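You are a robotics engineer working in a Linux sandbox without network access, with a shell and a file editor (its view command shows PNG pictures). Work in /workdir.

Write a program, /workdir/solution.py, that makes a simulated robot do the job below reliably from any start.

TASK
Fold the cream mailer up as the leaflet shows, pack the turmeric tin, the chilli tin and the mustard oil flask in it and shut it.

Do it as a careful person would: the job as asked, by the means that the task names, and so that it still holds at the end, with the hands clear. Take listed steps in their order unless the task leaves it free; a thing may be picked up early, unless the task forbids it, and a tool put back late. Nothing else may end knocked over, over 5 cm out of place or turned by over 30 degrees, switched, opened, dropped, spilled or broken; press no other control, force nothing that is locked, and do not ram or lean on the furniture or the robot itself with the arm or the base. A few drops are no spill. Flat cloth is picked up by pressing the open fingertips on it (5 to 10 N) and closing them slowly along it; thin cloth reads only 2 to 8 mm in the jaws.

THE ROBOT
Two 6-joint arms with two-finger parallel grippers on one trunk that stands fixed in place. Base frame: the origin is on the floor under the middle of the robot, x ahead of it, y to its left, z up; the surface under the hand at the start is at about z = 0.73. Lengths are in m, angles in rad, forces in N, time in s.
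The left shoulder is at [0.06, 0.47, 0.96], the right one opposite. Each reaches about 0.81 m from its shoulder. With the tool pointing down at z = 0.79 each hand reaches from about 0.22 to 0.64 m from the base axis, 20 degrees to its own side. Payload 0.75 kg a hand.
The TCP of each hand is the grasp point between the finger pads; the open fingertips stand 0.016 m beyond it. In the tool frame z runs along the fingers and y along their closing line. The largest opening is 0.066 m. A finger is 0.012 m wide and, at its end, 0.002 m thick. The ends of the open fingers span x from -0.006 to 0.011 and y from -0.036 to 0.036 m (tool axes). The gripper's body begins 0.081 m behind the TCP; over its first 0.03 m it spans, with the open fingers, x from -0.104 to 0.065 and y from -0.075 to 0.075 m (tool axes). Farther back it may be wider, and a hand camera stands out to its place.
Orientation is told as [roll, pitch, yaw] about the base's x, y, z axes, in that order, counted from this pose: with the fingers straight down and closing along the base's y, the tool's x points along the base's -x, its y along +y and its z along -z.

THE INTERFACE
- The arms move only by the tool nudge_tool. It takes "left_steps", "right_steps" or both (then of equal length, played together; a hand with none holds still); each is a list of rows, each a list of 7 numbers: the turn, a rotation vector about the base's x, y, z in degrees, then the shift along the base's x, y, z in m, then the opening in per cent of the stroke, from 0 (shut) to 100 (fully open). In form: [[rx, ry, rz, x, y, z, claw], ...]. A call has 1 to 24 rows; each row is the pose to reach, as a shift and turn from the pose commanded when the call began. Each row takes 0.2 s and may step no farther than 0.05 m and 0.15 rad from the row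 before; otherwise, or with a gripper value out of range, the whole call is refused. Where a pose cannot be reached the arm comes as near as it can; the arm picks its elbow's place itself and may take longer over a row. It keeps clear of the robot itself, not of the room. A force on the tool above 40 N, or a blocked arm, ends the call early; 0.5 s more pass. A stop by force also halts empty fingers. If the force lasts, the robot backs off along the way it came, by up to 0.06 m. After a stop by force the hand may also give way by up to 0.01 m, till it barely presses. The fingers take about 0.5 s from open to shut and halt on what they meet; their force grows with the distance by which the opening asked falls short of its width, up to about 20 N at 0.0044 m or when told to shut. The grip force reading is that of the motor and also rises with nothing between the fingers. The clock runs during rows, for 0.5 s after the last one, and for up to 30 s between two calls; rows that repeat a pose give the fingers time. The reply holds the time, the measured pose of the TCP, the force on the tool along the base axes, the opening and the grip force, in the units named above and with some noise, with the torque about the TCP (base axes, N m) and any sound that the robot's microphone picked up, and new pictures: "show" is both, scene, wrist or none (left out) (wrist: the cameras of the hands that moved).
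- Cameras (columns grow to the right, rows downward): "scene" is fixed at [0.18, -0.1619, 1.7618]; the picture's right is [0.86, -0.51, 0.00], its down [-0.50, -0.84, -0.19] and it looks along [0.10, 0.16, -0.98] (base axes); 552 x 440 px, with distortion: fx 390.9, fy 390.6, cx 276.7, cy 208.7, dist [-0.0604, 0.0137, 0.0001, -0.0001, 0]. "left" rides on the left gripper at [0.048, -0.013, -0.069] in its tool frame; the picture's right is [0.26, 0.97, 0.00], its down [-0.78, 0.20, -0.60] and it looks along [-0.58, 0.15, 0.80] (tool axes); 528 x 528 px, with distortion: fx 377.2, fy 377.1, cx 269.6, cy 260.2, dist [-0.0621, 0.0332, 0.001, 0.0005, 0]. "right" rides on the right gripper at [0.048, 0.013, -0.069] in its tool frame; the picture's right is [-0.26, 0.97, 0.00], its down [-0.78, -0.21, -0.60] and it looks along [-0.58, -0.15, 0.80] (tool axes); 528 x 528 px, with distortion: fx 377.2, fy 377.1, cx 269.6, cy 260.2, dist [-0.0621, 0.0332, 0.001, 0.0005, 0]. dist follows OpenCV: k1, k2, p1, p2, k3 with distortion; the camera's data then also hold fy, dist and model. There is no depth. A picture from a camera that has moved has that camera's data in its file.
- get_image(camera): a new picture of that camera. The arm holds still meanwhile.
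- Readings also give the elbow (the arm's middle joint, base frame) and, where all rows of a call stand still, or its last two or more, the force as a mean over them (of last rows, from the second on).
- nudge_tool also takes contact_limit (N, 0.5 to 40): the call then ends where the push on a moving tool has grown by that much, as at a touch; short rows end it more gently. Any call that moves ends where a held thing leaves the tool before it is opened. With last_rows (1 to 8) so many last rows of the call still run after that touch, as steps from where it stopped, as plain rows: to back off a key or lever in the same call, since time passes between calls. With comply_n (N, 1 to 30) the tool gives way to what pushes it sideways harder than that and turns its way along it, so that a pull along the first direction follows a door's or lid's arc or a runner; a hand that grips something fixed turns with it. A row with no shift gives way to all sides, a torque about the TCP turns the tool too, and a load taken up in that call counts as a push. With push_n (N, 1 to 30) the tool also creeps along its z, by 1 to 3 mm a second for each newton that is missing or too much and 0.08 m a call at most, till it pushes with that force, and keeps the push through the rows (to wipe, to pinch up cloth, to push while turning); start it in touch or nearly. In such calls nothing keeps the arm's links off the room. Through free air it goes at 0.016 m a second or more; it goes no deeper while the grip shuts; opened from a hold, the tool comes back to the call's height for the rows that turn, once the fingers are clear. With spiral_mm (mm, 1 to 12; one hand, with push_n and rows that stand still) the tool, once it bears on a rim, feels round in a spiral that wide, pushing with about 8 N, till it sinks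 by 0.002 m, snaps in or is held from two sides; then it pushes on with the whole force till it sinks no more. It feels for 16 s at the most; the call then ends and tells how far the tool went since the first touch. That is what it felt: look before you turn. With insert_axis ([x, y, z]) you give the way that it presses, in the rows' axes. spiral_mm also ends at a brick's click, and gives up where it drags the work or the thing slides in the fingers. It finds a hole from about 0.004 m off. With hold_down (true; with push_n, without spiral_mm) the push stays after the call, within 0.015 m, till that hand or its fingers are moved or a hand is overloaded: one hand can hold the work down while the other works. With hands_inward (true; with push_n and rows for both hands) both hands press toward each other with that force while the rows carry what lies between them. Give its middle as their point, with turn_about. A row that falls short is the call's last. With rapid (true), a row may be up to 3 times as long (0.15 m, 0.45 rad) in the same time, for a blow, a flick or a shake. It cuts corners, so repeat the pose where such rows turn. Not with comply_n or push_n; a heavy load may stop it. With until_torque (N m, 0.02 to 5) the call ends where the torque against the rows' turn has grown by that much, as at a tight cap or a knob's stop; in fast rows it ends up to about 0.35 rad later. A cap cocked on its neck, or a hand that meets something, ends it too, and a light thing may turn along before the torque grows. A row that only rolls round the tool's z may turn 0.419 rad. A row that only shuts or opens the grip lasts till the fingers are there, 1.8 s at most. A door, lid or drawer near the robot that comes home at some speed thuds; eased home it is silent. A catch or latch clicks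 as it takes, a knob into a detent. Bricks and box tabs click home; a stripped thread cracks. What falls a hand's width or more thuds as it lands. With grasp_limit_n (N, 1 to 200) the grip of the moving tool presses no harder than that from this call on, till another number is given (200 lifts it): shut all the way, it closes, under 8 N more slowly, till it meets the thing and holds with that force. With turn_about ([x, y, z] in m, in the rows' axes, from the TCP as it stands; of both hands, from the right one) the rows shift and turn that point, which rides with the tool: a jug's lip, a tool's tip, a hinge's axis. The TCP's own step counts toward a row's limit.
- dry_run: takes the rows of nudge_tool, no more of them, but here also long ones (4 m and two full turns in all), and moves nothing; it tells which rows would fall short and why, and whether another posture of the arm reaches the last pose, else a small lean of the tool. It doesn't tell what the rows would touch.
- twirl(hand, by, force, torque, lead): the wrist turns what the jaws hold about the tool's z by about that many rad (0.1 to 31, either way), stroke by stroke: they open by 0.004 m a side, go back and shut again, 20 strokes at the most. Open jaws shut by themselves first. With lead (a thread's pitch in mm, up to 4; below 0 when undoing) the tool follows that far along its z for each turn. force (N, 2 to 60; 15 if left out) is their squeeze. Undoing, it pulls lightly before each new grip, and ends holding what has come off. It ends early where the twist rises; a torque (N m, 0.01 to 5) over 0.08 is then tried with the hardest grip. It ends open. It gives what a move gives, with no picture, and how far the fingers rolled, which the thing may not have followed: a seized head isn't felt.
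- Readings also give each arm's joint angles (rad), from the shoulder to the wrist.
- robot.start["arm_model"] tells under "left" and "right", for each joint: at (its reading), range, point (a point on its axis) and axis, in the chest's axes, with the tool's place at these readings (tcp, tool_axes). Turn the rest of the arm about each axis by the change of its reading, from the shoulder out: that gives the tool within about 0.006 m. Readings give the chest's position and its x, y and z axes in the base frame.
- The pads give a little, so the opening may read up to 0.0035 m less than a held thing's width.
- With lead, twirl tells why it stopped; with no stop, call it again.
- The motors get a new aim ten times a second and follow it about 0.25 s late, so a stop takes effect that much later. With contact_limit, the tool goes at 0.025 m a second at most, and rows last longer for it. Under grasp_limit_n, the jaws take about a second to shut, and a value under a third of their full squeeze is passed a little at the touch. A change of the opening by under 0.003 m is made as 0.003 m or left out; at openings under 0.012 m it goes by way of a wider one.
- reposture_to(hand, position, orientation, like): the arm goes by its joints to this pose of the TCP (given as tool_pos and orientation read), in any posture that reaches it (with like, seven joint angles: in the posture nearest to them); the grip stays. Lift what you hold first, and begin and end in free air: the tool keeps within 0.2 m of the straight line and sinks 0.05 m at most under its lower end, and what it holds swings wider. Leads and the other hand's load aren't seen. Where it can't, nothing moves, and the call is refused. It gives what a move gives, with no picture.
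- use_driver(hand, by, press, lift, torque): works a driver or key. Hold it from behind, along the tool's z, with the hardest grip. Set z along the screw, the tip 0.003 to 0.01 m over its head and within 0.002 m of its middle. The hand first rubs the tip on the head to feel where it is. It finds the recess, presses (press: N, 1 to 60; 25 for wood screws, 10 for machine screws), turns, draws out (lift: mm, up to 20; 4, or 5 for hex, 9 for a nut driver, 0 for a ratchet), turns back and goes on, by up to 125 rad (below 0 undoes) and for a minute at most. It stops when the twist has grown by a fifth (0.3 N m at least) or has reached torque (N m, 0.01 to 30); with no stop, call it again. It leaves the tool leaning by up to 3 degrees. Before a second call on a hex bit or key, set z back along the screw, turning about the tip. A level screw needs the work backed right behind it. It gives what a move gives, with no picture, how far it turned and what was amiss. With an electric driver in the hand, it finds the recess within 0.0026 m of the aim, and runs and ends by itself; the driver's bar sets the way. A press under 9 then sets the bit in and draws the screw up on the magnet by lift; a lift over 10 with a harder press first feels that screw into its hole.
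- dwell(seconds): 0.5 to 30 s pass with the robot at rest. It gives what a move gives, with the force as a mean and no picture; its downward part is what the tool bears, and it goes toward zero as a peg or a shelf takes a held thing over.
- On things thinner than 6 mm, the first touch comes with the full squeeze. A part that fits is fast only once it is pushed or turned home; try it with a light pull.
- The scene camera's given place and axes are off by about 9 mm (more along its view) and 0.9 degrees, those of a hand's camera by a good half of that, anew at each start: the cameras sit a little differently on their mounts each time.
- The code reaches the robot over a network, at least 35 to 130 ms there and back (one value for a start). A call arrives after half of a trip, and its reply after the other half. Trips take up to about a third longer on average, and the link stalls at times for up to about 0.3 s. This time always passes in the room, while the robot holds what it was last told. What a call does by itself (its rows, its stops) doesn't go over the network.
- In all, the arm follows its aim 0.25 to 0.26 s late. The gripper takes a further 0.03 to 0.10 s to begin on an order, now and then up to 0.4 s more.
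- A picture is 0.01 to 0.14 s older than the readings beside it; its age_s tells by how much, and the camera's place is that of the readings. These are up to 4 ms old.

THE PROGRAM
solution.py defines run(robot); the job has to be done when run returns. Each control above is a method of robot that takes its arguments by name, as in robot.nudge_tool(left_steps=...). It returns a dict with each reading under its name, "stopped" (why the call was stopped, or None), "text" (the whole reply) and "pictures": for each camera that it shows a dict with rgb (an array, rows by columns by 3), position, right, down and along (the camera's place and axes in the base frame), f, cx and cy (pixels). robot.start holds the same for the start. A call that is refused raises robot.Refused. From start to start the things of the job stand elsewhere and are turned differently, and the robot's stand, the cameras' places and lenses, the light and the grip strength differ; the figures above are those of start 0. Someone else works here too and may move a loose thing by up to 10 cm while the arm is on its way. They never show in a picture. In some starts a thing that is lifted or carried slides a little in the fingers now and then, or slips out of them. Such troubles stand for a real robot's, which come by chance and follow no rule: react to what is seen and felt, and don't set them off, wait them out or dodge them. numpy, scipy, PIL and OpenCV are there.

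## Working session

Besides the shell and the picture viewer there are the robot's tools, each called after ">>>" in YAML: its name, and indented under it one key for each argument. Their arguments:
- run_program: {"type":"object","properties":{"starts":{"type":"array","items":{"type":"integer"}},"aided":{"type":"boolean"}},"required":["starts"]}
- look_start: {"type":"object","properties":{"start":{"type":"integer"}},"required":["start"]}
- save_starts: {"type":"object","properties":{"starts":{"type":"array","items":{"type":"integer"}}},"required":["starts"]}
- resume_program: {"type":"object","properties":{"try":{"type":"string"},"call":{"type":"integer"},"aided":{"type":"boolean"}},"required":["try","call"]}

Start 0 reads:
t: 0.0
left_tool_pos: [0.3224, 0.1462, 1.0158]
left_orientation: [0.007, 0.008, 0.0]
left_force: [-0.2, -0.6, 0.8]
left_ft_torque: [0.01, -0.03, 0.01]
left_finger_gap: 0.066
left_grip_force: 0.1
left_joint angles: [0.888, 0.208, 0.0, 1.449, 0.003, 1.497, 0.887]
left_elbow: [0.136, 0.3771, 1.2411]
right_tool_pos: [0.3327, -0.1213, 1.0232]
right_orientation: [-0.01, 0.005, 0.0]
right_force: [-0.2, 0.5, 0.2]
right_ft_torque: [0.02, -0.02, -0.01]
right_finger_gap: 0.066
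right_grip_force: 0.1
right_joint angles: [0.908, 0.298, 0.0, 1.295, -0.002, 1.56, 0.906]
right_elbow: [0.1488, -0.356, 1.2289]
chest position: [-0.0001, -0.0, 0.96]
chest axes: [[1.0, 0.0, 0.0], [0.0, 1.0, 0.0], [0.0, 0.0, 1.0]]
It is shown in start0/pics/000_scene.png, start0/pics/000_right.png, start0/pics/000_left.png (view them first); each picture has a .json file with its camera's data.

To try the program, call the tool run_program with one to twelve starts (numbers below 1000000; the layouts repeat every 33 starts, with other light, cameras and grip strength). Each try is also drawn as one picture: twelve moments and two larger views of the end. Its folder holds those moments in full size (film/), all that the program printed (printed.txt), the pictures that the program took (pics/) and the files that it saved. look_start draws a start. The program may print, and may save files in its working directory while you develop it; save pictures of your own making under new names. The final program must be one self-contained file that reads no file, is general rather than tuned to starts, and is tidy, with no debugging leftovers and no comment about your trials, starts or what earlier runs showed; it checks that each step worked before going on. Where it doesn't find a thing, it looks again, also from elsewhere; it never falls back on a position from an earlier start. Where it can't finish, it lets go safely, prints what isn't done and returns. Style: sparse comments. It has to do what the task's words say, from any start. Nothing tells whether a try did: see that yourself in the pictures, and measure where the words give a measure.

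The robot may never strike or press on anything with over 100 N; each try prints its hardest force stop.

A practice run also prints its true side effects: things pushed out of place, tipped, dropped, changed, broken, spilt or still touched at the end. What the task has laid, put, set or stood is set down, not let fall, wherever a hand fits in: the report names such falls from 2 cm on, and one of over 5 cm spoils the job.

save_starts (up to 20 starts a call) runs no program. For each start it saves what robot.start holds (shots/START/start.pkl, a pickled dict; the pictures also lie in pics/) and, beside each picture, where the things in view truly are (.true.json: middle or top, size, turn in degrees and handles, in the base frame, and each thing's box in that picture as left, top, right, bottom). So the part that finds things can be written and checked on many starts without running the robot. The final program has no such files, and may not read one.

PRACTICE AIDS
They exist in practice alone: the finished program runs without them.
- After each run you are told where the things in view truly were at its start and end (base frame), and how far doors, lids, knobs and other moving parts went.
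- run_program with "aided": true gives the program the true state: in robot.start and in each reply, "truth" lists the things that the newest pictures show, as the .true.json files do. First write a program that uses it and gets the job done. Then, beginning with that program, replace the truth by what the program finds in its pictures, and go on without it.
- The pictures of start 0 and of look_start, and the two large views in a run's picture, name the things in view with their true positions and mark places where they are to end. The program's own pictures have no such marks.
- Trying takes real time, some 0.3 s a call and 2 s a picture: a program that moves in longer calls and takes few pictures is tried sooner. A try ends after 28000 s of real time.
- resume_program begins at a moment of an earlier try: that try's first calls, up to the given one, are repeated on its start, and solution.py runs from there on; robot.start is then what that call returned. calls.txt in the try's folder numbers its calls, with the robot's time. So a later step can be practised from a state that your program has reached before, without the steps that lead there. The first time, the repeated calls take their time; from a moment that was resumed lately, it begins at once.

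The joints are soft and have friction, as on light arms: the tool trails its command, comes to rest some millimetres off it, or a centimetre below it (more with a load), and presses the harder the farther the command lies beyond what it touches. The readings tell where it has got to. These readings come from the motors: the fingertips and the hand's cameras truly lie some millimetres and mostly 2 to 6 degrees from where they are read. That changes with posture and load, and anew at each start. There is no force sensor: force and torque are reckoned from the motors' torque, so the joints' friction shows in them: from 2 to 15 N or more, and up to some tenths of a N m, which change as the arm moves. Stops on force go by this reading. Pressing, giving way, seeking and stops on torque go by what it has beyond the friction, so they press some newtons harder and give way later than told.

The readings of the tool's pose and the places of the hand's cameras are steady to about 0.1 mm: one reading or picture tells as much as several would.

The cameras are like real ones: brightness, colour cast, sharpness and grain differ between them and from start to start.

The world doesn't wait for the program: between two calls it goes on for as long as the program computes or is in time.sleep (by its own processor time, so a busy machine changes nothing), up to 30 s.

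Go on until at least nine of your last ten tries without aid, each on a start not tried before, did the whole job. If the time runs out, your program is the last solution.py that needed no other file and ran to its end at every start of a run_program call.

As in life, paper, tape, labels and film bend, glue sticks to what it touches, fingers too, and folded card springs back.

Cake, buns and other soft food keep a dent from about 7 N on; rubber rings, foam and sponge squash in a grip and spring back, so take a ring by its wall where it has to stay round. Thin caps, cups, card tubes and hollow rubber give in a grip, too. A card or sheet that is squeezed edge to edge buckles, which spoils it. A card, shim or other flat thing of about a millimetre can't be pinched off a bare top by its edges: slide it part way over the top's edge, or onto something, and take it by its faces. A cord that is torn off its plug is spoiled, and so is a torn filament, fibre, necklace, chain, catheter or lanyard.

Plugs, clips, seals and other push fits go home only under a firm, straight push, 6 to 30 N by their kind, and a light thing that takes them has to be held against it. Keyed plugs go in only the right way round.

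```bash
cd /workdir; ls -laR . | head -60; cat start0/pics/*.json; nproc; free -g; python3 -V
```

```text
.:
total 16
drwxr-xr-x  4 agent agent 4096 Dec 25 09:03 .
drwxr-xr-x 22 root  root  4096 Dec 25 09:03 ..
drwxr-xr-x  2 agent agent 4096 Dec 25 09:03 pics
drwxr-xr-x  3 agent agent 4096 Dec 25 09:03 start0

./pics:
total 8
drwxr-xr-x 2 agent agent 4096 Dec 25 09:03 .
drwxr-xr-x 4 agent agent 4096 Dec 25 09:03 ..

./start0:
total 12
drwxr-xr-x 3 agent agent 4096 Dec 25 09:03 .
drwxr-xr-x 4 agent agent 4096 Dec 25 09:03 ..
drwxr-xr-x 2 agent agent 4096 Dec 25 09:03 pics

./start0/pics:
total 1148
drwxr-xr-x 2 agent agent   4096 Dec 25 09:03 .
drwxr-xr-x 3 agent agent   4096 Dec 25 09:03 ..
-rw-r--r-- 1 agent agent    275 Jan  1  1970 000_left.json
-rw-r--r-- 1 agent agent 398577 Jan  1  1970 000_left.png
-rw-r--r-- 1 agent agent    278 Jan  1  1970 000_right.json
-rw-r--r-- 1 agent agent 373969 Jan  1  1970 000_right.png
-rw-r--r-- 1 agent agent    276 Jan  1  1970 000_scene.json
-rw-r--r-- 1 agent agent 375286 Jan  1  1970 000_scene.png
{"position": [0.2751, 0.1329, 1.0852], "right": [-0.2549, 0.9669, 0.0099], "down": [0.7817, 0.2001, 0.5906], "along": [0.5692, 0.1583, -0.8069], "f": 377.2, "cx": 269.6, "cy": 260.2, "fy": 377.1, "dist": [-0.0621, 0.0332, 0.001, 0.0005, 0], "model": "radial", "age_s": 0.015}{"position": [0.2843, -0.1076, 1.0926], "right": [0.2561, 0.9666, -0.0111], "down": [0.7794, -0.1998, 0.5938], "along": [0.5717, -0.1608, -0.8046], "f": 377.2, "cx": 269.6, "cy": 260.2, "fy": 377.1, "dist": [-0.0621, 0.0332, 0.001, 0.0005, 0], "model": "radial", "age_s": 0.051}{"position": [0.18, -0.1619, 1.7618], "right": [0.8592, -0.5117, 0.0], "down": [-0.5024, -0.8435, -0.1902], "along": [0.0973, 0.1634, -0.9817], "f": 390.9, "cx": 276.7, "cy": 208.7, "fy": 390.6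, "dist": [-0.0604, 0.0137, 0.0001, -0.0001, 0], "model": "radial", "age_s": 0.034}2
               total        used        free      shared  buff/cache   available
Mem:               3           0           3           0           0           3
Swap:              0           0           0
Python 3.13.15
```

View /workdir/start0/pics/000_scene.png

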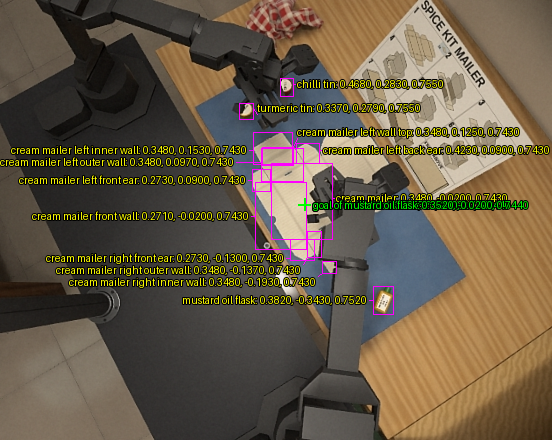

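View /workdir/start0/pics/000_right.png

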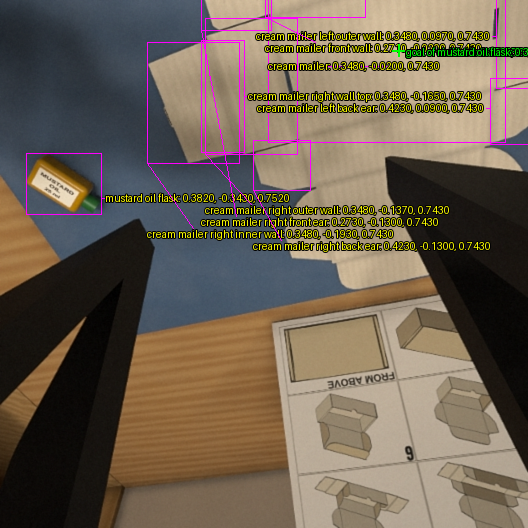

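View /workdir/start0/pics/000_left.png

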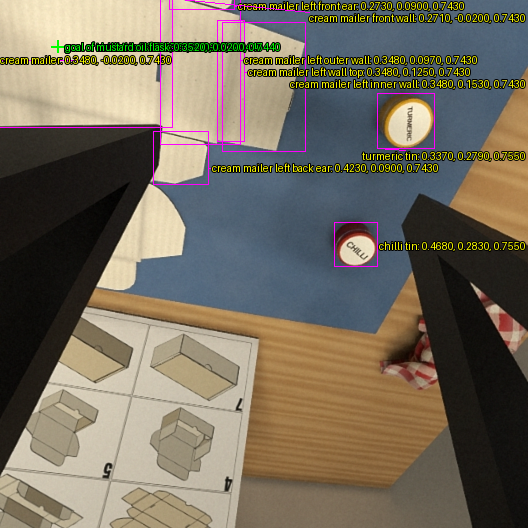

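>>> save_starts:
  starts: [0,1,2,3,4,5,6,7,8,9,10,11,12,13,14,15,16,17,18,19]

```text
shots/0: start.pkl, pics/000_scene.true.json, pics/000_right.true.json, pics/000_left.true.json
shots/1: start.pkl, pics/000_scene.true.json, pics/000_right.true.json, pics/000_left.true.json
shots/2: start.pkl, pics/000_scene.true.json, pics/000_right.true.json, pics/000_left.true.json
shots/3: start.pkl, pics/000_scene.true.json, pics/000_right.true.json, pics/000_left.true.json
shots/4: start.pkl, pics/000_scene.true.json, pics/000_right.true.json, pics/000_left.true.json
shots/5: start.pkl, pics/000_scene.true.json, pics/000_right.true.json, pics/000_left.true.json
shots/6: start.pkl, pics/000_scene.true.json, pics/000_right.true.json, pics/000_left.true.json
shots/7: start.pkl, pics/000_scene.true.json, pics/000_right.true.json, pics/000_left.true.json
shots/8: start.pkl, pics/000_scene.true.json, pics/000_right.true.json, pics/000_left.true.json
shots/9: start.pkl, pics/000_scene.true.json, pics/000_right.true.json, pics/000_left.true.json
shots/10: start.pkl, pics/000_scene.true.json, pics/000_right.true.json, pics/000_left.true.json
shots/11: start.pkl, pics/000_scene.true.json, pics/000_right.true.json, pics/000_left.true.json
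shots/12: start.pkl, pics/000_scene.true.json, pics/000_right.true.json, pics/000_left.true.json
shots/13: start.pkl, pics/000_scene.true.json, pics/000_right.true.json, pics/000_left.true.json
shots/14: start.pkl, pics/000_scene.true.json, pics/000_right.true.json, pics/000_left.true.json
shots/15: start.pkl, pics/000_scene.true.json, pics/000_right.true.json, pics/000_left.true.json
shots/16: start.pkl, pics/000_scene.true.json, pics/000_right.true.json, pics/000_left.true.json
shots/17: start.pkl, pics/000_scene.true.json, pics/000_right.true.json, pics/000_left.true.json
shots/18: start.pkl, pics/000_scene.true.json, pics/000_right.true.json, pics/000_left.true.json
shots/19: start.pkl, pics/000_scene.true.json, pics/000_right.true.json, pics/000_left.true.json
```

```bash
cd /workdir; ls shots/0/pics; python3 -c "
import json,pickle
print(json.dumps(json.load(open('shots/0/pics/000_scene.true.json')),indent=0).replace('\n',' '))
s=pickle.load(open('shots/0/start.pkl','rb'))
for k,v in s.items():
    if k!='pictures': print(k,v)
print({k:{kk:(vv if kk!='rgb' else vv.shape) for kk,vv in v.items()} for k,v in s['pictures'].items()})
"; pip list 2>/dev/null
```

```text
000_left.json
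000_left.png
000_left.true.json
000_right.json
000_right.png
000_right.true.json
000_scene.json
000_scene.png
000_scene.true.json
{ "time_s": 0.0, "things": [ { "name": "cream mailer", "centre": [ 0.348, -0.02, 0.743 ], "size": [ 0.181, 0.102, 0.002 ], "yaw": -90.0, "tilt": 0, "foot_top_z": [ 0.742, 0.744 ], "box": [ 271, 163, 332, 239 ] }, { "name": "turmeric tin", "centre": [ 0.337, 0.279, 0.755 ], "size": [ 0.041, 0.041, 0.026 ], "yaw": 24.0, "tilt": 0, "foot_top_z": [ 0.742, 0.768 ], "box": [ 239, 103, 253, 119 ] }, { "name": "cream mailer inside", "top": [ 0.352, -0.02, 0.744 ], "size": [ 0.142, 0.076 ], "yaw": -90.0 }, { "name": "chilli tin", "centre": [ 0.468, 0.283, 0.755 ], "size": [ 0.041, 0.041, 0.026 ], "yaw": 62.0, "tilt": 0, "foot_top_z": [ 0.742, 0.768 ], "box": [ 280, 78, 293, 96 ] }, { "name": "mustard oil flask", "centre": [ 0.382, -0.343, 0.752 ], "size": [ 0.066, 0.034, 0.021 ], "yaw": 34.0, "tilt": 0, "foot_top_z": [ 0.742, 0.763 ], "box": [ 373, 286, 393, 314 ] }, { "name": "cream mailer left inner wall", "centre": [ 0.348, 0.153, 0.743 ], "handles": [ [ 0.348, 0.171, 0.743 ] ], "moves": "turns", "axis": [ 1.0, 0.0, 0.0 ], "pivot": [ 0.348, 0.128, 0.743 ], "now": -0.0, "shut_open": [ 90.0, 0.0 ], "box": [ 253, 132, 292, 164 ] }, { "name": "cream mailer left wall top", "centre": [ 0.348, 0.125, 0.743 ], "moves": "turns", "axis": [ 1.0, 0.0, 0.0 ], "pivot": [ 0.348, 0.123, 0.743 ], "now": -0.0, "shut_open": [ 90.0, 0.0 ], "box": [ 262, 147, 293, 165 ] }, { "name": "cream mailer left outer wall", "centre": [ 0.348, 0.097, 0.743 ], "moves": "turns", "axis": [ 1.0, 0.0, 0.0 ], "pivot": [ 0.348, 0.071, 0.743 ], "now": 0.0, "shut_open": [ 90.0, 0.0 ], "box": [ 261, 148, 303, 181 ] }, { "name": "cream mailer right outer wall", "centre": [ 0.348, -0.137, 0.743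 ], "moves": "turns", "axis": [ -1.0, 0.0, 0.0 ], "pivot": [ 0.348, -0.111, 0.743 ], "now": 0.0, "shut_open": [ 90.0, 0.0 ], "box": [ 307, 231, 321, 257 ] }, { "name": "cream mailer left front ear", "centre": [ 0.273, 0.09, 0.743 ], "handles": [ [ 0.277, 0.107, 0.743 ] ], "moves": "turns", "axis": [ 1.0, 0.0, 0.0 ], "pivot": [ 0.271, 0.068, 0.743 ], "now": -0.0, "shut_open": [ 90.0, 0.0 ], "box": [ 252, 169, 270, 191 ] }, { "name": "cream mailer right wall top", "centre": [ 0.348, -0.165, 0.743 ], "moves": "turns", "axis": [ -1.0, 0.0, 0.0 ], "pivot": [ 0.348, -0.163, 0.743 ], "now": -0.0, "shut_open": [ 90.0, 0.0 ] }, { "name": "cream mailer right front ear", "centre": [ 0.273, -0.13, 0.743 ], "handles": [ [ 0.276, -0.147, 0.743 ] ], "moves": "turns", "axis": [ -1.0, 0.0, 0.0 ], "pivot": [ 0.27, -0.108, 0.743 ], "now": -0.0, "shut_open": [ 90.0, 0.0 ], "box": [ 290, 239, 314, 260 ] }, { "name": "cream mailer right inner wall", "centre": [ 0.348, -0.193, 0.743 ], "handles": [ [ 0.348, -0.211, 0.743 ] ], "moves": "turns", "axis": [ -1.0, 0.0, 0.0 ], "pivot": [ 0.348, -0.168, 0.743 ], "now": -0.0, "shut_open": [ 90.0, 0.0 ], "box": [ 322, 261, 336, 273 ] }, { "name": "cream mailer right back ear", "centre": [ 0.423, -0.13, 0.743 ], "handles": [ [ 0.419, -0.147, 0.743 ] ], "moves": "turns", "axis": [ -1.0, 0.0, 0.0 ], "pivot": [ 0.425, -0.108, 0.743 ], "now": 0.0, "shut_open": [ 90.0, 0.0 ] }, { "name": "cream mailer left back ear", "centre": [ 0.423, 0.09, 0.743 ], "handles": [ [ 0.42, 0.107, 0.743 ] ], "moves": "turns", "axis": [ 1.0, 0.0, 0.0 ], "pivot": [ 0.426, 0.068, 0.743 ], "now": 0.0, "shut_open": [ 90.0, 0.0 ], "box": [ 296, 143, 319, 163 ] }, { "name": "cream mailer front wall", "centre": [ 0.271, -0.02, 0.743 ], "moves": "turns", "axis": [ 0.0, 1.0, 0.0 ], "pivot":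 [ 0.297, -0.02, 0.743 ], "now": 0.0, "shut_open": [ 90.0, 0.0 ], "box": [ 255, 182, 306, 249 ] } ] }
stopped None
text t: 0.0
left_tool_pos: [0.3224, 0.1462, 1.0158]
left_orientation: [0.007, 0.008, 0.0]
left_force: [-0.2, -0.6, 0.8]
left_ft_torque: [0.01, -0.03, 0.01]
left_finger_gap: 0.066
left_grip_force: 0.1
left_joint angles: [0.888, 0.208, 0.0, 1.449, 0.003, 1.497, 0.887]
left_elbow: [0.136, 0.3771, 1.2411]
right_tool_pos: [0.3327, -0.1213, 1.0232]
right_orientation: [-0.01, 0.005, 0.0]
right_force: [-0.2, 0.5, 0.2]
right_ft_torque: [0.02, -0.02, -0.01]
right_finger_gap: 0.066
right_grip_force: 0.1
right_joint angles: [0.908, 0.298, 0.0, 1.295, -0.002, 1.56, 0.906]
right_elbow: [0.1488, -0.356, 1.2289]
chest position: [-0.0001, -0.0, 0.96]
chest axes: [[1.0, 0.0, 0.0], [0.0, 1.0, 0.0], [0.0, 0.0, 1.0]]
t 0.0
left_tool_pos [0.3224, 0.1462, 1.0158]
left_orientation [0.007, 0.008, 0.0]
left_force [-0.2, -0.6, 0.8]
left_ft_torque [0.01, -0.03, 0.01]
left_finger_gap 0.066
left_grip_force 0.1
left_joint angles [0.888, 0.208, 0.0, 1.449, 0.003, 1.497, 0.887]
left_elbow [0.136, 0.3771, 1.2411]
right_tool_pos [0.3327, -0.1213, 1.0232]
right_orientation [-0.01, 0.005, 0.0]
right_force [-0.2, 0.5, 0.2]
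right_ft_torque [0.02, -0.02, -0.01]
right_finger_gap 0.066
right_grip_force 0.1
right_joint angles [0.908, 0.298, 0.0, 1.295, -0.002, 1.56, 0.906]
right_elbow [0.1488, -0.356, 1.2289]
chest position [-0.0001, -0.0, 0.96]
chest axes [[1.0, 0.0, 0.0], [0.0, 1.0, 0.0], [0.0, 0.0, 1.0]]
arm_model {'left': {'at': [0.88837, 0.20787, 0.0, 1.44915, 0.00297, 1.49662, 0.8868], 'range': [[-3.05433, 3.05433], [-1.81514, 1.22173], [0.0, 0.0], [0.03491, 3.10669], [-3.05433, 3.05433], [-1.8326, 2.19911], [-3.05433, 3.05433]], 'point': [[0.06, 0.47, -0.048], [0.06, 0.47, 0.0], [0.06, 0.47, 0.0], [0.1358, 0.3767, 0.2812], [0.2615, 0.2221, 0.264], [0.3243, 0.1448, 0.2554], [0.3233, 0.1456, 0.1506]], 'axis': [[0.0, 0.0, -1.0], [0.776, 0.6307, 0.0], [0.0, 0.0, 0.0], [0.776, 0.6307, 0.0], [-0.6283, 0.7732, 0.0862], [0.7759, 0.6309, -0.003], [0.01, -0.0076, 0.9999]], 'slides': [False, False, False, False, False, False, False], 'tcp': [0.3224, 0.1463, 0.0557], 'tool_axes': [[-1.0, 0.0005, 0.0092], [0.0006, 1.0, 0.0076], [-0.0092, 0.0076, -0.9999]]}, 'right': {'at': [0.90757, 0.29775, 0.0, 1.29451, -0.00105, 1.56102, 0.9067], 'range': [[-3.05433, 3.05433], [-1.81514, 1.22173], [0.0, 0.0], [0.03491, 3.10669], [-3.05433, 3.05433], [-1.8326, 2.19911], [-3.05433, 3.05433]], 'point': [[0.06, -0.47, -0.0481], [0.06, -0.47, 0.0], [0.06, -0.47, 0.0], [0.1492, -0.3558, 0.2693], [0.2724, -0.1982, 0.265], [0.3339, -0.1194, 0.2629], [0.3332, -0.1204, 0.1581]], 'axis': [[0.0, 0.0, 1.0], [-0.788, 0.6157, 0.0], [0.0, 0.0, 0.0], [-0.788, 0.6157, 0.0], [0.6155, 0.7878, -0.0215], [-0.788, 0.6156, -0.001], [-0.0065, -0.0098, -0.9999]], 'slides': [False, False, False, False, False, False, False], 'tcp': [0.3327, -0.1214, 0.0631], 'tool_axes': [[-1.0, -0.0001, 0.0057], [-0.0002, 1.0, -0.0098], [-0.0057, -0.0098, -0.9999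]]}}
{'scene': {'position': array([ 0.18  , -0.1619,  1.7618]), 'right': array([ 0.8592, -0.5117,  0.    ]), 'down': array([-0.5024, -0.8435, -0.1902]), 'along': array([ 0.0973,  0.1634, -0.9817]), 'f': 390.9, 'cx': 276.7, 'cy': 208.7, 'fy': 390.6, 'dist': array([-0.0604,  0.0137,  0.0001, -0.0001,  0.    ]), 'model': 'radial', 'age_s': 0.034, 'rgb': (440, 552, 3)}, 'right': {'position': array([ 0.2843, -0.1076,  1.0926]), 'right': array([ 0.2561,  0.9666, -0.0111]), 'down': array([ 0.7794, -0.1998,  0.5938]), 'along': array([ 0.5717, -0.1608, -0.8046]), 'f': 377.2, 'cx': 269.6, 'cy': 260.2, 'fy': 377.1, 'dist': array([-0.0621,  0.0332,  0.001 ,  0.0005,  0.    ]), 'model': 'radial', 'age_s': 0.051, 'rgb': (528, 528, 3)}, 'left': {'position': array([0.2751, 0.1329, 1.0852]), 'right': array([-0.2549,  0.9669,  0.0099]), 'down': array([0.7817, 0.2001, 0.5906]), 'along': array([ 0.5692,  0.1583, -0.8069]), 'f': 377.2, 'cx': 269.6, 'cy': 260.2, 'fy': 377.1, 'dist': array([-0.0621,  0.0332,  0.001 ,  0.0005,  0.    ]), 'model': 'radial', 'age_s': 0.015, 'rgb': (528, 528, 3)}}
```

```bash
cd /workdir; python3 -c "
import pickle,numpy as np
from PIL import Image
ims=[pickle.load(open(f'shots/{i}/start.pkl','rb'))['pictures']['scene']['rgb'] for i in range(12)]
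Image.fromarray(np.vstack([np.hstack(ims[i*3:i*3+3]) for i in range(4)])).save('/tmp/a.png')
"
```

```text
(no output)
```

View /tmp/a.png

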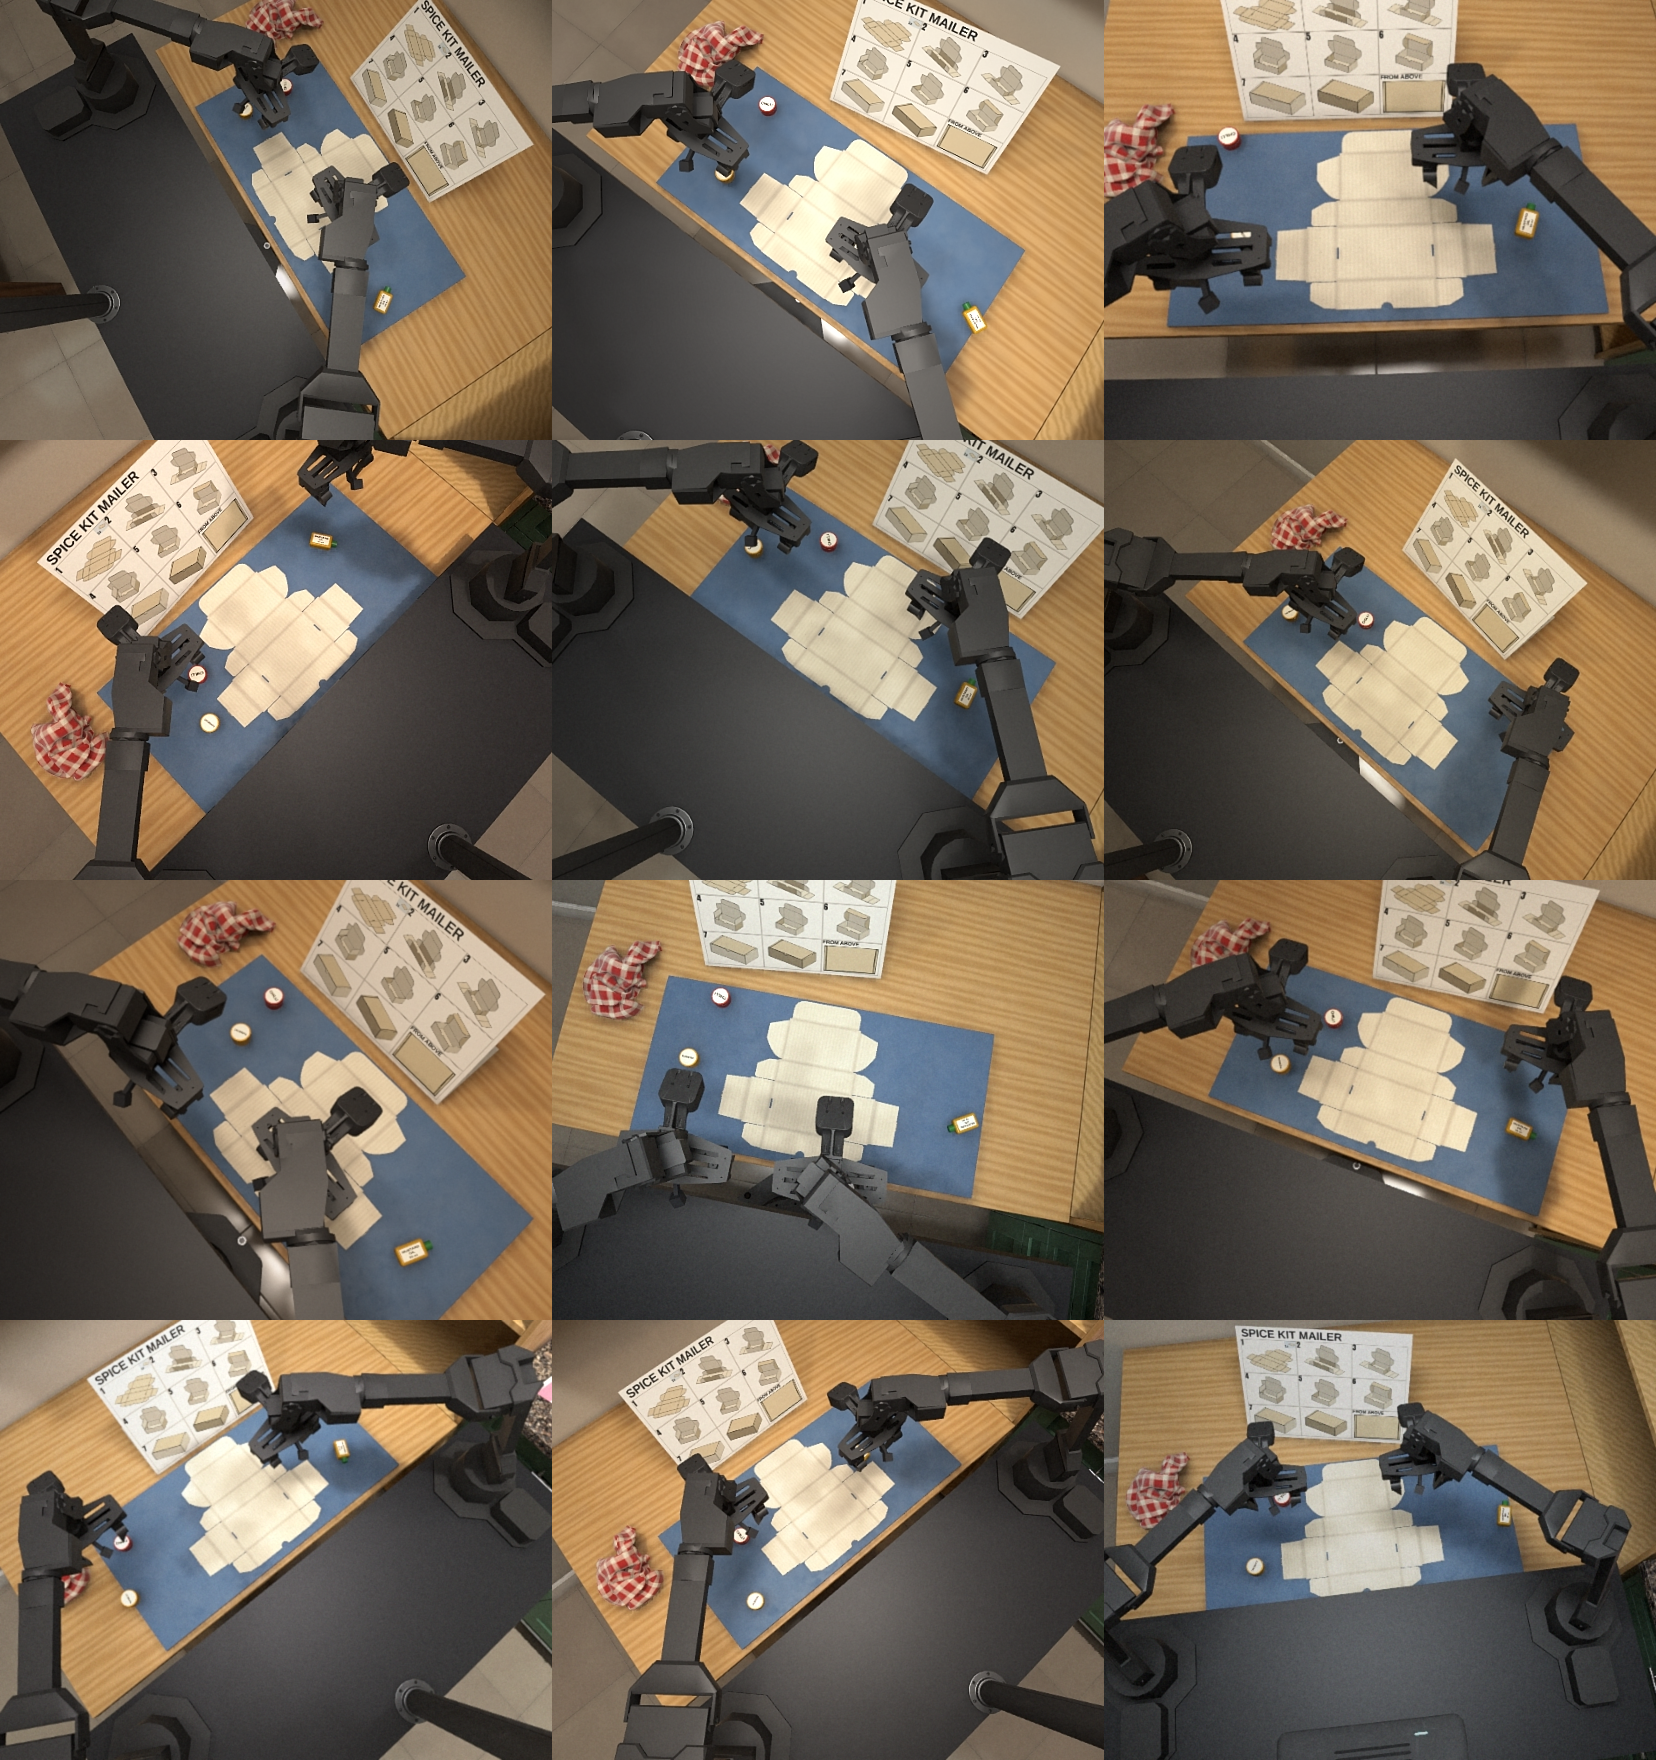

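```bash
cd /workdir; python3 -c "
import json,pickle,numpy as np
for i in range(20):
    T={}
    for c in ['scene','left','right']:
        for t in json.load(open(f'shots/{i}/pics/000_{c}.true.json'))['things']: T[t['name']]=t
    s=pickle.load(open(f'shots/{i}/start.pkl','rb'))
    m=T['cream mailer']
    print(i,m['centre'],m['size'],m['yaw'],[ (T[n]['centre'][:2],T[n]['yaw']) if n in T else None for n in ['turmeric tin','chilli tin','mustard oil flask']], s['chest position'],s['arm_model']['left']['point'][1],s['arm_model']['right']['point'][1],len(T))
for i in [2,3,7]:
    T={}
    for c in ['scene','left','right']:
        for t in json.load(open(f'shots/{i}/pics/000_{c}.true.json'))['things']: T[t['name']]=t
    for n,t in T.items():
        t.pop('box',None); print(t)
    print()
"
```

```text
0 [0.348, -0.02, 0.743] [0.181, 0.102, 0.002] -90.0 [([0.337, 0.279], 24.0), ([0.468, 0.283], 62.0), ([0.382, -0.343], 34.0)] [-0.0001, -0.0, 0.96] [0.06, 0.47, 0.0] [0.06, -0.47, 0.0] 16
1 [0.348, -0.02, 0.743] [0.181, 0.102, 0.002] -90.0 [([0.336, 0.246], 111.0), ([0.528, 0.273], -65.0), ([0.405, -0.39], 63.0)] [-0.0001, 0.0, 0.9601] [0.06, 0.47, 0.0] [0.06, -0.47, 0.0] 16
2 [0.398, -0.12, 0.743] [0.181, 0.102, 0.002] -90.0 [([0.434, 0.138], -146.0), ([0.636, 0.179], 109.0), ([0.446, -0.383], -20.0)] [0.0002, -0.0001, 0.9602] [0.06, 0.47, 0.0] [0.06, -0.47, 0.0] 16
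3 [0.298, -0.07, 0.743] [0.181, 0.102, 0.002] -90.0 [([0.313, 0.175], 8.0), ([0.412, 0.12], 58.0), ([0.437, -0.322], -148.0)] [0.0001, -0.0001, 0.9601] [0.06, 0.47, 0.0] [0.06, -0.47, 0.0] 16
4 [0.298, -0.07, 0.743] [0.181, 0.102, 0.002] -90.0 [([0.368, 0.266], -14.0), ([0.484, 0.131], 48.0), ([0.37, -0.327], 8.0)] [-0.0, 0.0, 0.9599] [0.06, 0.47, 0.0] [0.06, -0.47, 0.0] 16
5 [0.348, -0.12, 0.743] [0.181, 0.102, 0.002] -90.0 [([0.362, 0.224], 162.0), ([0.478, 0.059], 13.0), ([0.427, -0.501], 145.0)] [-0.0001, 0.0001, 0.96] [0.06, 0.47, 0.0] [0.06, -0.47, 0.0] 16
6 [0.398, -0.02, 0.743] [0.181, 0.102, 0.002] -90.0 [([0.483, 0.236], 112.0), ([0.591, 0.256], -99.0), ([0.441, -0.3], -21.0)] [-0.0001, 0.0002, 0.9599] [0.06, 0.47, 0.0] [0.06, -0.47, 0.0] 16
7 [0.398, -0.02, 0.743] [0.181, 0.102, 0.002] -90.0 [([0.463, 0.267], -93.0), ([0.616, 0.228], 73.0), ([0.43, -0.362], 120.0)] [0.0001, -0.0, 0.96] [0.06, 0.47, 0.0] [0.06, -0.47, 0.0] 16
8 [0.348, -0.07, 0.743] [0.181, 0.102, 0.002] -90.0 [([0.346, 0.185], -146.0), ([0.49, 0.113], -152.0), ([0.388, -0.37], -95.0)] [0.0, 0.0001, 0.96] [0.06, 0.47, 0.0] [0.06, -0.47, 0.0] 16
9 [0.348, -0.02, 0.743] [0.181, 0.102, 0.002] -90.0 [([0.379, 0.365], -5.0), ([0.509, 0.301], -112.0), ([0.349, -0.306], 153.0)] [0.0, 0.0001, 0.9601] [0.06, 0.47, 0.0] [0.06, -0.47, 0.0] 16
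10 [0.348, -0.02, 0.743] [0.181, 0.102, 0.002] -90.0 [([0.292, 0.27], 110.0), ([0.451, 0.197], -177.0), ([0.439, -0.2], 11.0)] [0.0001, 0.0001, 0.96] [0.06, 0.47, 0.0] [0.06, -0.47, 0.0] 16
11 [0.298, -0.02, 0.743] [0.181, 0.102, 0.002] -90.0 [([0.287, 0.242], 150.0), ([0.461, 0.164], 131.0), ([0.352, -0.388], -15.0)] [0.0001, 0.0, 0.96] [0.06, 0.47, 0.0] [0.06, -0.47, 0.0] 16
12 [0.348, -0.02, 0.743] [0.181, 0.102, 0.002] -90.0 [([0.402, 0.213], 58.0), ([0.559, 0.23], 90.0), ([0.467, -0.211], 143.0)] [0.0001, 0.0001, 0.9599] [0.06, 0.47, 0.0] [0.06, -0.47, 0.0] 16
13 [0.348, -0.12, 0.743] [0.181, 0.102, 0.002] -90.0 [([0.326, 0.19], 124.0), ([0.552, 0.222], -127.0), ([0.353, -0.387], -80.0)] [0.0001, 0.0, 0.96] [0.06, 0.47, 0.0] [0.06, -0.47, 0.0] 16
14 [0.398, -0.12, 0.743] [0.181, 0.102, 0.002] -90.0 [([0.417, 0.192], 101.0), ([0.571, 0.042], -20.0), ([0.432, -0.386], 90.0)] [-0.0001, 0.0001, 0.9601] [0.06, 0.47, 0.0] [0.06, -0.47, 0.0] 16
15 [0.348, -0.02, 0.743] [0.181, 0.102, 0.002] -90.0 [([0.281, 0.216], 106.0), ([0.56, 0.167], 91.0), ([0.339, -0.318], 38.0)] [0.0001, -0.0, 0.96] [0.06, 0.47, 0.0] [0.06, -0.47, 0.0] 16
16 [0.348, -0.02, 0.743] [0.181, 0.102, 0.002] -90.0 [([0.355, 0.231], 172.0), ([0.569, 0.162], 125.0), ([0.35, -0.264], -26.0)] [-0.0002, -0.0001, 0.96] [0.06, 0.47, 0.0] [0.06, -0.47, 0.0] 16
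17 [0.348, -0.07, 0.743] [0.181, 0.102, 0.002] -90.0 [([0.383, 0.18], -11.0), ([0.572, 0.164], -50.0), ([0.464, -0.419], -33.0)] [-0.0003, -0.0001, 0.9602] [0.06, 0.47, 0.0] [0.06, -0.47, 0.0] 16
18 [0.348, -0.02, 0.743] [0.181, 0.102, 0.002] -90.0 [([0.443, 0.262], 105.0), ([0.558, 0.252], -72.0), ([0.387, -0.313], -52.0)] [0.0001, -0.0, 0.96] [0.06, 0.47, 0.0] [0.06, -0.47, 0.0] 16
19 [0.348, -0.02, 0.743] [0.181, 0.102, 0.002] -90.0 [([0.327, 0.237], 160.0), ([0.511, 0.304], 81.0), ([0.349, -0.338], -7.0)] [0.0001, -0.0, 0.96] [0.06, 0.47, 0.0] [0.06, -0.47, 0.0] 16
{'name': 'cream mailer', 'centre': [0.398, -0.12, 0.743], 'size': [0.181, 0.102, 0.002], 'yaw': -90.0, 'tilt': 0, 'foot_top_z': [0.742, 0.744]}
{'name': 'turmeric tin', 'centre': [0.434, 0.138, 0.755], 'size': [0.041, 0.041, 0.026], 'yaw': -146.0, 'tilt': 0, 'foot_top_z': [0.742, 0.768]}
{'name': 'cream mailer inside', 'top': [0.402, -0.12, 0.744], 'size': [0.142, 0.076], 'yaw': -90.0}
{'name': 'chilli tin', 'centre': [0.636, 0.179, 0.755], 'size': [0.041, 0.041, 0.026], 'yaw': 109.0, 'tilt': 0, 'foot_top_z': [0.742, 0.768]}
{'name': 'mustard oil flask', 'centre': [0.446, -0.383, 0.752], 'size': [0.066, 0.034, 0.021], 'yaw': -20.0, 'tilt': 0, 'foot_top_z': [0.742, 0.763]}
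{'name': 'cream mailer right back ear', 'centre': [0.473, -0.23, 0.743], 'handles': [[0.469, -0.247, 0.743]], 'moves': 'turns', 'axis': [-1.0, 0.0, 0.0], 'pivot': [0.475, -0.208, 0.743], 'now': 0.0, 'shut_open': [90.0, 0.0]}
{'name': 'cream mailer right outer wall', 'centre': [0.398, -0.237, 0.743], 'moves': 'turns', 'axis': [-1.0, 0.0, 0.0], 'pivot': [0.398, -0.211, 0.743], 'now': 0.0, 'shut_open': [90.0, 0.0]}
{'name': 'cream mailer right wall top', 'centre': [0.398, -0.265, 0.743], 'moves': 'turns', 'axis': [-1.0, 0.0, 0.0], 'pivot': [0.398, -0.263, 0.743], 'now': -0.0, 'shut_open': [90.0, 0.0]}
{'name': 'cream mailer right inner wall', 'centre': [0.398, -0.293, 0.743], 'handles': [[0.398, -0.311, 0.743]], 'moves': 'turns', 'axis': [-1.0, 0.0, 0.0], 'pivot': [0.398, -0.268, 0.743], 'now': -0.0, 'shut_open': [90.0, 0.0]}
{'name': 'cream mailer right front ear', 'centre': [0.323, -0.23, 0.743], 'handles': [[0.326, -0.247, 0.743]], 'moves': 'turns', 'axis': [-1.0, 0.0, 0.0], 'pivot': [0.32, -0.208, 0.743], 'now': -0.0, 'shut_open': [90.0, 0.0]}
{'name': 'cream mailer right lid wing', 'centre': [0.552, -0.222, 0.743], 'handles': [[0.563, -0.238, 0.743]], 'moves': 'turns', 'axis': [-1.0, 0.0, 0.0], 'pivot': [0.55, -0.202, 0.743], 'now': 0.0, 'shut_open': [90.0, 0.0]}
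{'name': 'cream mailer back wall', 'centre': [0.475, -0.12, 0.743], 'moves': 'turns', 'axis': [0.0, -1.0, 0.0], 'pivot': [0.449, -0.12, 0.743], 'now': -0.0, 'shut_open': [90.0, 0.0]}
{'name': 'blue styling board', 'centre': [0.463, -0.12, 0.736], 'size': [0.78, 0.38, 0.012], 'yaw': -90.0, 'tilt': 0, 'foot_top_z': [0.73, 0.742]}
{'name': 'cream mailer lid', 'centre': [0.551, -0.12, 0.743], 'moves': 'turns', 'axis': [0.0, -1.0, 0.0], 'pivot': [0.501, -0.12, 0.743], 'now': -0.0, 'shut_open': [90.0, 0.0]}
{'name': 'cream mailer front wall', 'centre': [0.321, -0.12, 0.743], 'moves': 'turns', 'axis': [0.0, 1.0, 0.0], 'pivot': [0.347, -0.12, 0.743], 'now': 0.0, 'shut_open': [90.0, 0.0]}
{'name': 'cream mailer tuck flap', 'centre': [0.624, -0.12, 0.743], 'handles': [[0.639, -0.12, 0.743]], 'moves': 'turns', 'axis': [0.0, -1.0, 0.0], 'pivot': [0.601, -0.12, 0.743], 'now': -0.0, 'shut_open': [90.0, 0.0]}

{'name': 'cream mailer', 'centre': [0.298, -0.07, 0.743], 'size': [0.181, 0.102, 0.002], 'yaw': -90.0, 'tilt': 0, 'foot_top_z': [0.742, 0.744]}
{'name': 'turmeric tin', 'centre': [0.313, 0.175, 0.755], 'size': [0.041, 0.041, 0.026], 'yaw': 8.0, 'tilt': 0, 'foot_top_z': [0.742, 0.768]}
{'name': 'cream mailer inside', 'top': [0.302, -0.07, 0.744], 'size': [0.142, 0.076], 'yaw': -90.0}
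{'name': 'chilli tin', 'centre': [0.412, 0.12, 0.755], 'size': [0.041, 0.041, 0.026], 'yaw': 58.0, 'tilt': 0, 'foot_top_z': [0.742, 0.768]}
{'name': 'mustard oil flask', 'centre': [0.437, -0.322, 0.752], 'size': [0.066, 0.034, 0.021], 'yaw': -148.0, 'tilt': 0, 'foot_top_z': [0.742, 0.763]}
{'name': 'cream mailer left back ear', 'centre': [0.373, 0.04, 0.743], 'handles': [[0.37, 0.057, 0.743]], 'moves': 'turns', 'axis': [1.0, 0.0, 0.0], 'pivot': [0.376, 0.018, 0.743], 'now': 0.0, 'shut_open': [90.0, 0.0]}
{'name': 'cream mailer left inner wall', 'centre': [0.298, 0.103, 0.743], 'handles': [[0.298, 0.121, 0.743]], 'moves': 'turns', 'axis': [1.0, 0.0, 0.0], 'pivot': [0.298, 0.078, 0.743], 'now': -0.0, 'shut_open': [90.0, 0.0]}
{'name': 'cream mailer left wall top', 'centre': [0.298, 0.075, 0.743], 'moves': 'turns', 'axis': [1.0, 0.0, 0.0], 'pivot': [0.298, 0.073, 0.743], 'now': -0.0, 'shut_open': [90.0, 0.0]}
{'name': 'cream mailer left lid wing', 'centre': [0.452, 0.032, 0.743], 'handles': [[0.463, 0.049, 0.743]], 'moves': 'turns', 'axis': [1.0, 0.0, 0.0], 'pivot': [0.45, 0.013, 0.743], 'now': 0.0, 'shut_open': [90.0, 0.0]}
{'name': 'cream mailer left outer wall', 'centre': [0.298, 0.047, 0.743], 'moves': 'turns', 'axis': [1.0, 0.0, 0.0], 'pivot': [0.298, 0.021, 0.743], 'now': 0.0, 'shut_open': [90.0, 0.0]}
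{'name': 'cream mailer left front ear', 'centre': [0.223, 0.04, 0.743], 'handles': [[0.227, 0.057, 0.743]], 'moves': 'turns', 'axis': [1.0, 0.0, 0.0], 'pivot': [0.221, 0.018, 0.743], 'now': -0.0, 'shut_open': [90.0, 0.0]}
{'name': 'cream mailer right back ear', 'centre': [0.373, -0.18, 0.743], 'handles': [[0.369, -0.197, 0.743]], 'moves': 'turns', 'axis': [-1.0, 0.0, 0.0], 'pivot': [0.375, -0.158, 0.743], 'now': 0.0, 'shut_open': [90.0, 0.0]}
{'name': 'cream mailer right lid wing', 'centre': [0.452, -0.172, 0.743], 'handles': [[0.463, -0.188, 0.743]], 'moves': 'turns', 'axis': [-1.0, 0.0, 0.0], 'pivot': [0.45, -0.152, 0.743], 'now': 0.0, 'shut_open': [90.0, 0.0]}
{'name': 'cream mailer right inner wall', 'centre': [0.298, -0.243, 0.743], 'handles': [[0.298, -0.261, 0.743]], 'moves': 'turns', 'axis': [-1.0, 0.0, 0.0], 'pivot': [0.298, -0.218, 0.743], 'now': -0.0, 'shut_open': [90.0, 0.0]}
{'name': 'cream mailer back wall', 'centre': [0.375, -0.07, 0.743], 'moves': 'turns', 'axis': [0.0, -1.0, 0.0], 'pivot': [0.349, -0.07, 0.743], 'now': -0.0, 'shut_open': [90.0, 0.0]}
{'name': 'cream mailer right wall top', 'centre': [0.298, -0.215, 0.743], 'moves': 'turns', 'axis': [-1.0, 0.0, 0.0], 'pivot': [0.298, -0.213, 0.743], 'now': -0.0, 'shut_open': [90.0, 0.0]}

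{'name': 'cream mailer', 'centre': [0.398, -0.02, 0.743], 'size': [0.181, 0.102, 0.002], 'yaw': -90.0, 'tilt': 0, 'foot_top_z': [0.742, 0.744]}
{'name': 'turmeric tin', 'centre': [0.463, 0.267, 0.755], 'size': [0.041, 0.041, 0.026], 'yaw': -93.0, 'tilt': 0, 'foot_top_z': [0.742, 0.768]}
{'name': 'cream mailer inside', 'top': [0.402, -0.02, 0.744], 'size': [0.142, 0.076], 'yaw': -90.0}
{'name': 'chilli tin', 'centre': [0.616, 0.228, 0.755], 'size': [0.041, 0.041, 0.026], 'yaw': 73.0, 'tilt': 0, 'foot_top_z': [0.742, 0.768]}
{'name': 'mustard oil flask', 'centre': [0.43, -0.362, 0.752], 'size': [0.066, 0.034, 0.021], 'yaw': 120.0, 'tilt': 0, 'foot_top_z': [0.742, 0.763]}
{'name': 'cream mailer right front ear', 'centre': [0.323, -0.13, 0.743], 'handles': [[0.326, -0.147, 0.743]], 'moves': 'turns', 'axis': [-1.0, 0.0, 0.0], 'pivot': [0.32, -0.108, 0.743], 'now': -0.0, 'shut_open': [90.0, 0.0]}
{'name': 'cream mailer front wall', 'centre': [0.321, -0.02, 0.743], 'moves': 'turns', 'axis': [0.0, 1.0, 0.0], 'pivot': [0.347, -0.02, 0.743], 'now': 0.0, 'shut_open': [90.0, 0.0]}
{'name': 'cream mailer left front ear', 'centre': [0.323, 0.09, 0.743], 'handles': [[0.327, 0.107, 0.743]], 'moves': 'turns', 'axis': [1.0, 0.0, 0.0], 'pivot': [0.321, 0.068, 0.743], 'now': -0.0, 'shut_open': [90.0, 0.0]}
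{'name': 'cream mailer right outer wall', 'centre': [0.398, -0.137, 0.743], 'moves': 'turns', 'axis': [-1.0, 0.0, 0.0], 'pivot': [0.398, -0.111, 0.743], 'now': 0.0, 'shut_open': [90.0, 0.0]}
{'name': 'cream mailer right wall top', 'centre': [0.398, -0.165, 0.743], 'moves': 'turns', 'axis': [-1.0, 0.0, 0.0], 'pivot': [0.398, -0.163, 0.743], 'now': -0.0, 'shut_open': [90.0, 0.0]}
{'name': 'cream mailer right inner wall', 'centre': [0.398, -0.193, 0.743], 'handles': [[0.398, -0.211, 0.743]], 'moves': 'turns', 'axis': [-1.0, 0.0, 0.0], 'pivot': [0.398, -0.168, 0.743], 'now': -0.0, 'shut_open': [90.0, 0.0]}
{'name': 'cream mailer left wall top', 'centre': [0.398, 0.125, 0.743], 'moves': 'turns', 'axis': [1.0, 0.0, 0.0], 'pivot': [0.398, 0.123, 0.743], 'now': -0.0, 'shut_open': [90.0, 0.0]}
{'name': 'cream mailer left outer wall', 'centre': [0.398, 0.097, 0.743], 'moves': 'turns', 'axis': [1.0, 0.0, 0.0], 'pivot': [0.398, 0.071, 0.743], 'now': 0.0, 'shut_open': [90.0, 0.0]}
{'name': 'cream mailer left inner wall', 'centre': [0.398, 0.153, 0.743], 'handles': [[0.398, 0.171, 0.743]], 'moves': 'turns', 'axis': [1.0, 0.0, 0.0], 'pivot': [0.398, 0.128, 0.743], 'now': -0.0, 'shut_open': [90.0, 0.0]}
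{'name': 'cream mailer right back ear', 'centre': [0.473, -0.13, 0.743], 'handles': [[0.469, -0.147, 0.743]], 'moves': 'turns', 'axis': [-1.0, 0.0, 0.0], 'pivot': [0.475, -0.108, 0.743], 'now': 0.0, 'shut_open': [90.0, 0.0]}
{'name': 'blue styling board', 'centre': [0.463, -0.02, 0.736], 'size': [0.78, 0.38, 0.012], 'yaw': -90.0, 'tilt': 0, 'foot_top_z': [0.73, 0.742]}
```

>>> save_starts:
  starts: [20,21,22,23,24,25,26,27,28,29,30,31,32]

```text
shots/20: start.pkl, pics/000_scene.true.json, pics/000_right.true.json, pics/000_left.true.json
shots/21: start.pkl, pics/000_scene.true.json, pics/000_right.true.json, pics/000_left.true.json
shots/22: start.pkl, pics/000_scene.true.json, pics/000_right.true.json, pics/000_left.true.json
shots/23: start.pkl, pics/000_scene.true.json, pics/000_right.true.json, pics/000_left.true.json
shots/24: start.pkl, pics/000_scene.true.json, pics/000_right.true.json, pics/000_left.true.json
shots/25: start.pkl, pics/000_scene.true.json, pics/000_right.true.json, pics/000_left.true.json
shots/26: start.pkl, pics/000_scene.true.json, pics/000_right.true.json, pics/000_left.true.json
shots/27: start.pkl, pics/000_scene.true.json, pics/000_right.true.json, pics/000_left.true.json
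shots/28: start.pkl, pics/000_scene.true.json, pics/000_right.true.json, pics/000_left.true.json
shots/29: start.pkl, pics/000_scene.true.json, pics/000_right.true.json, pics/000_left.true.json
shots/30: start.pkl, pics/000_scene.true.json, pics/000_right.true.json, pics/000_left.true.json
shots/31: start.pkl, pics/000_scene.true.json, pics/000_right.true.json, pics/000_left.true.json
shots/32: start.pkl, pics/000_scene.true.json, pics/000_right.true.json, pics/000_left.true.json
```

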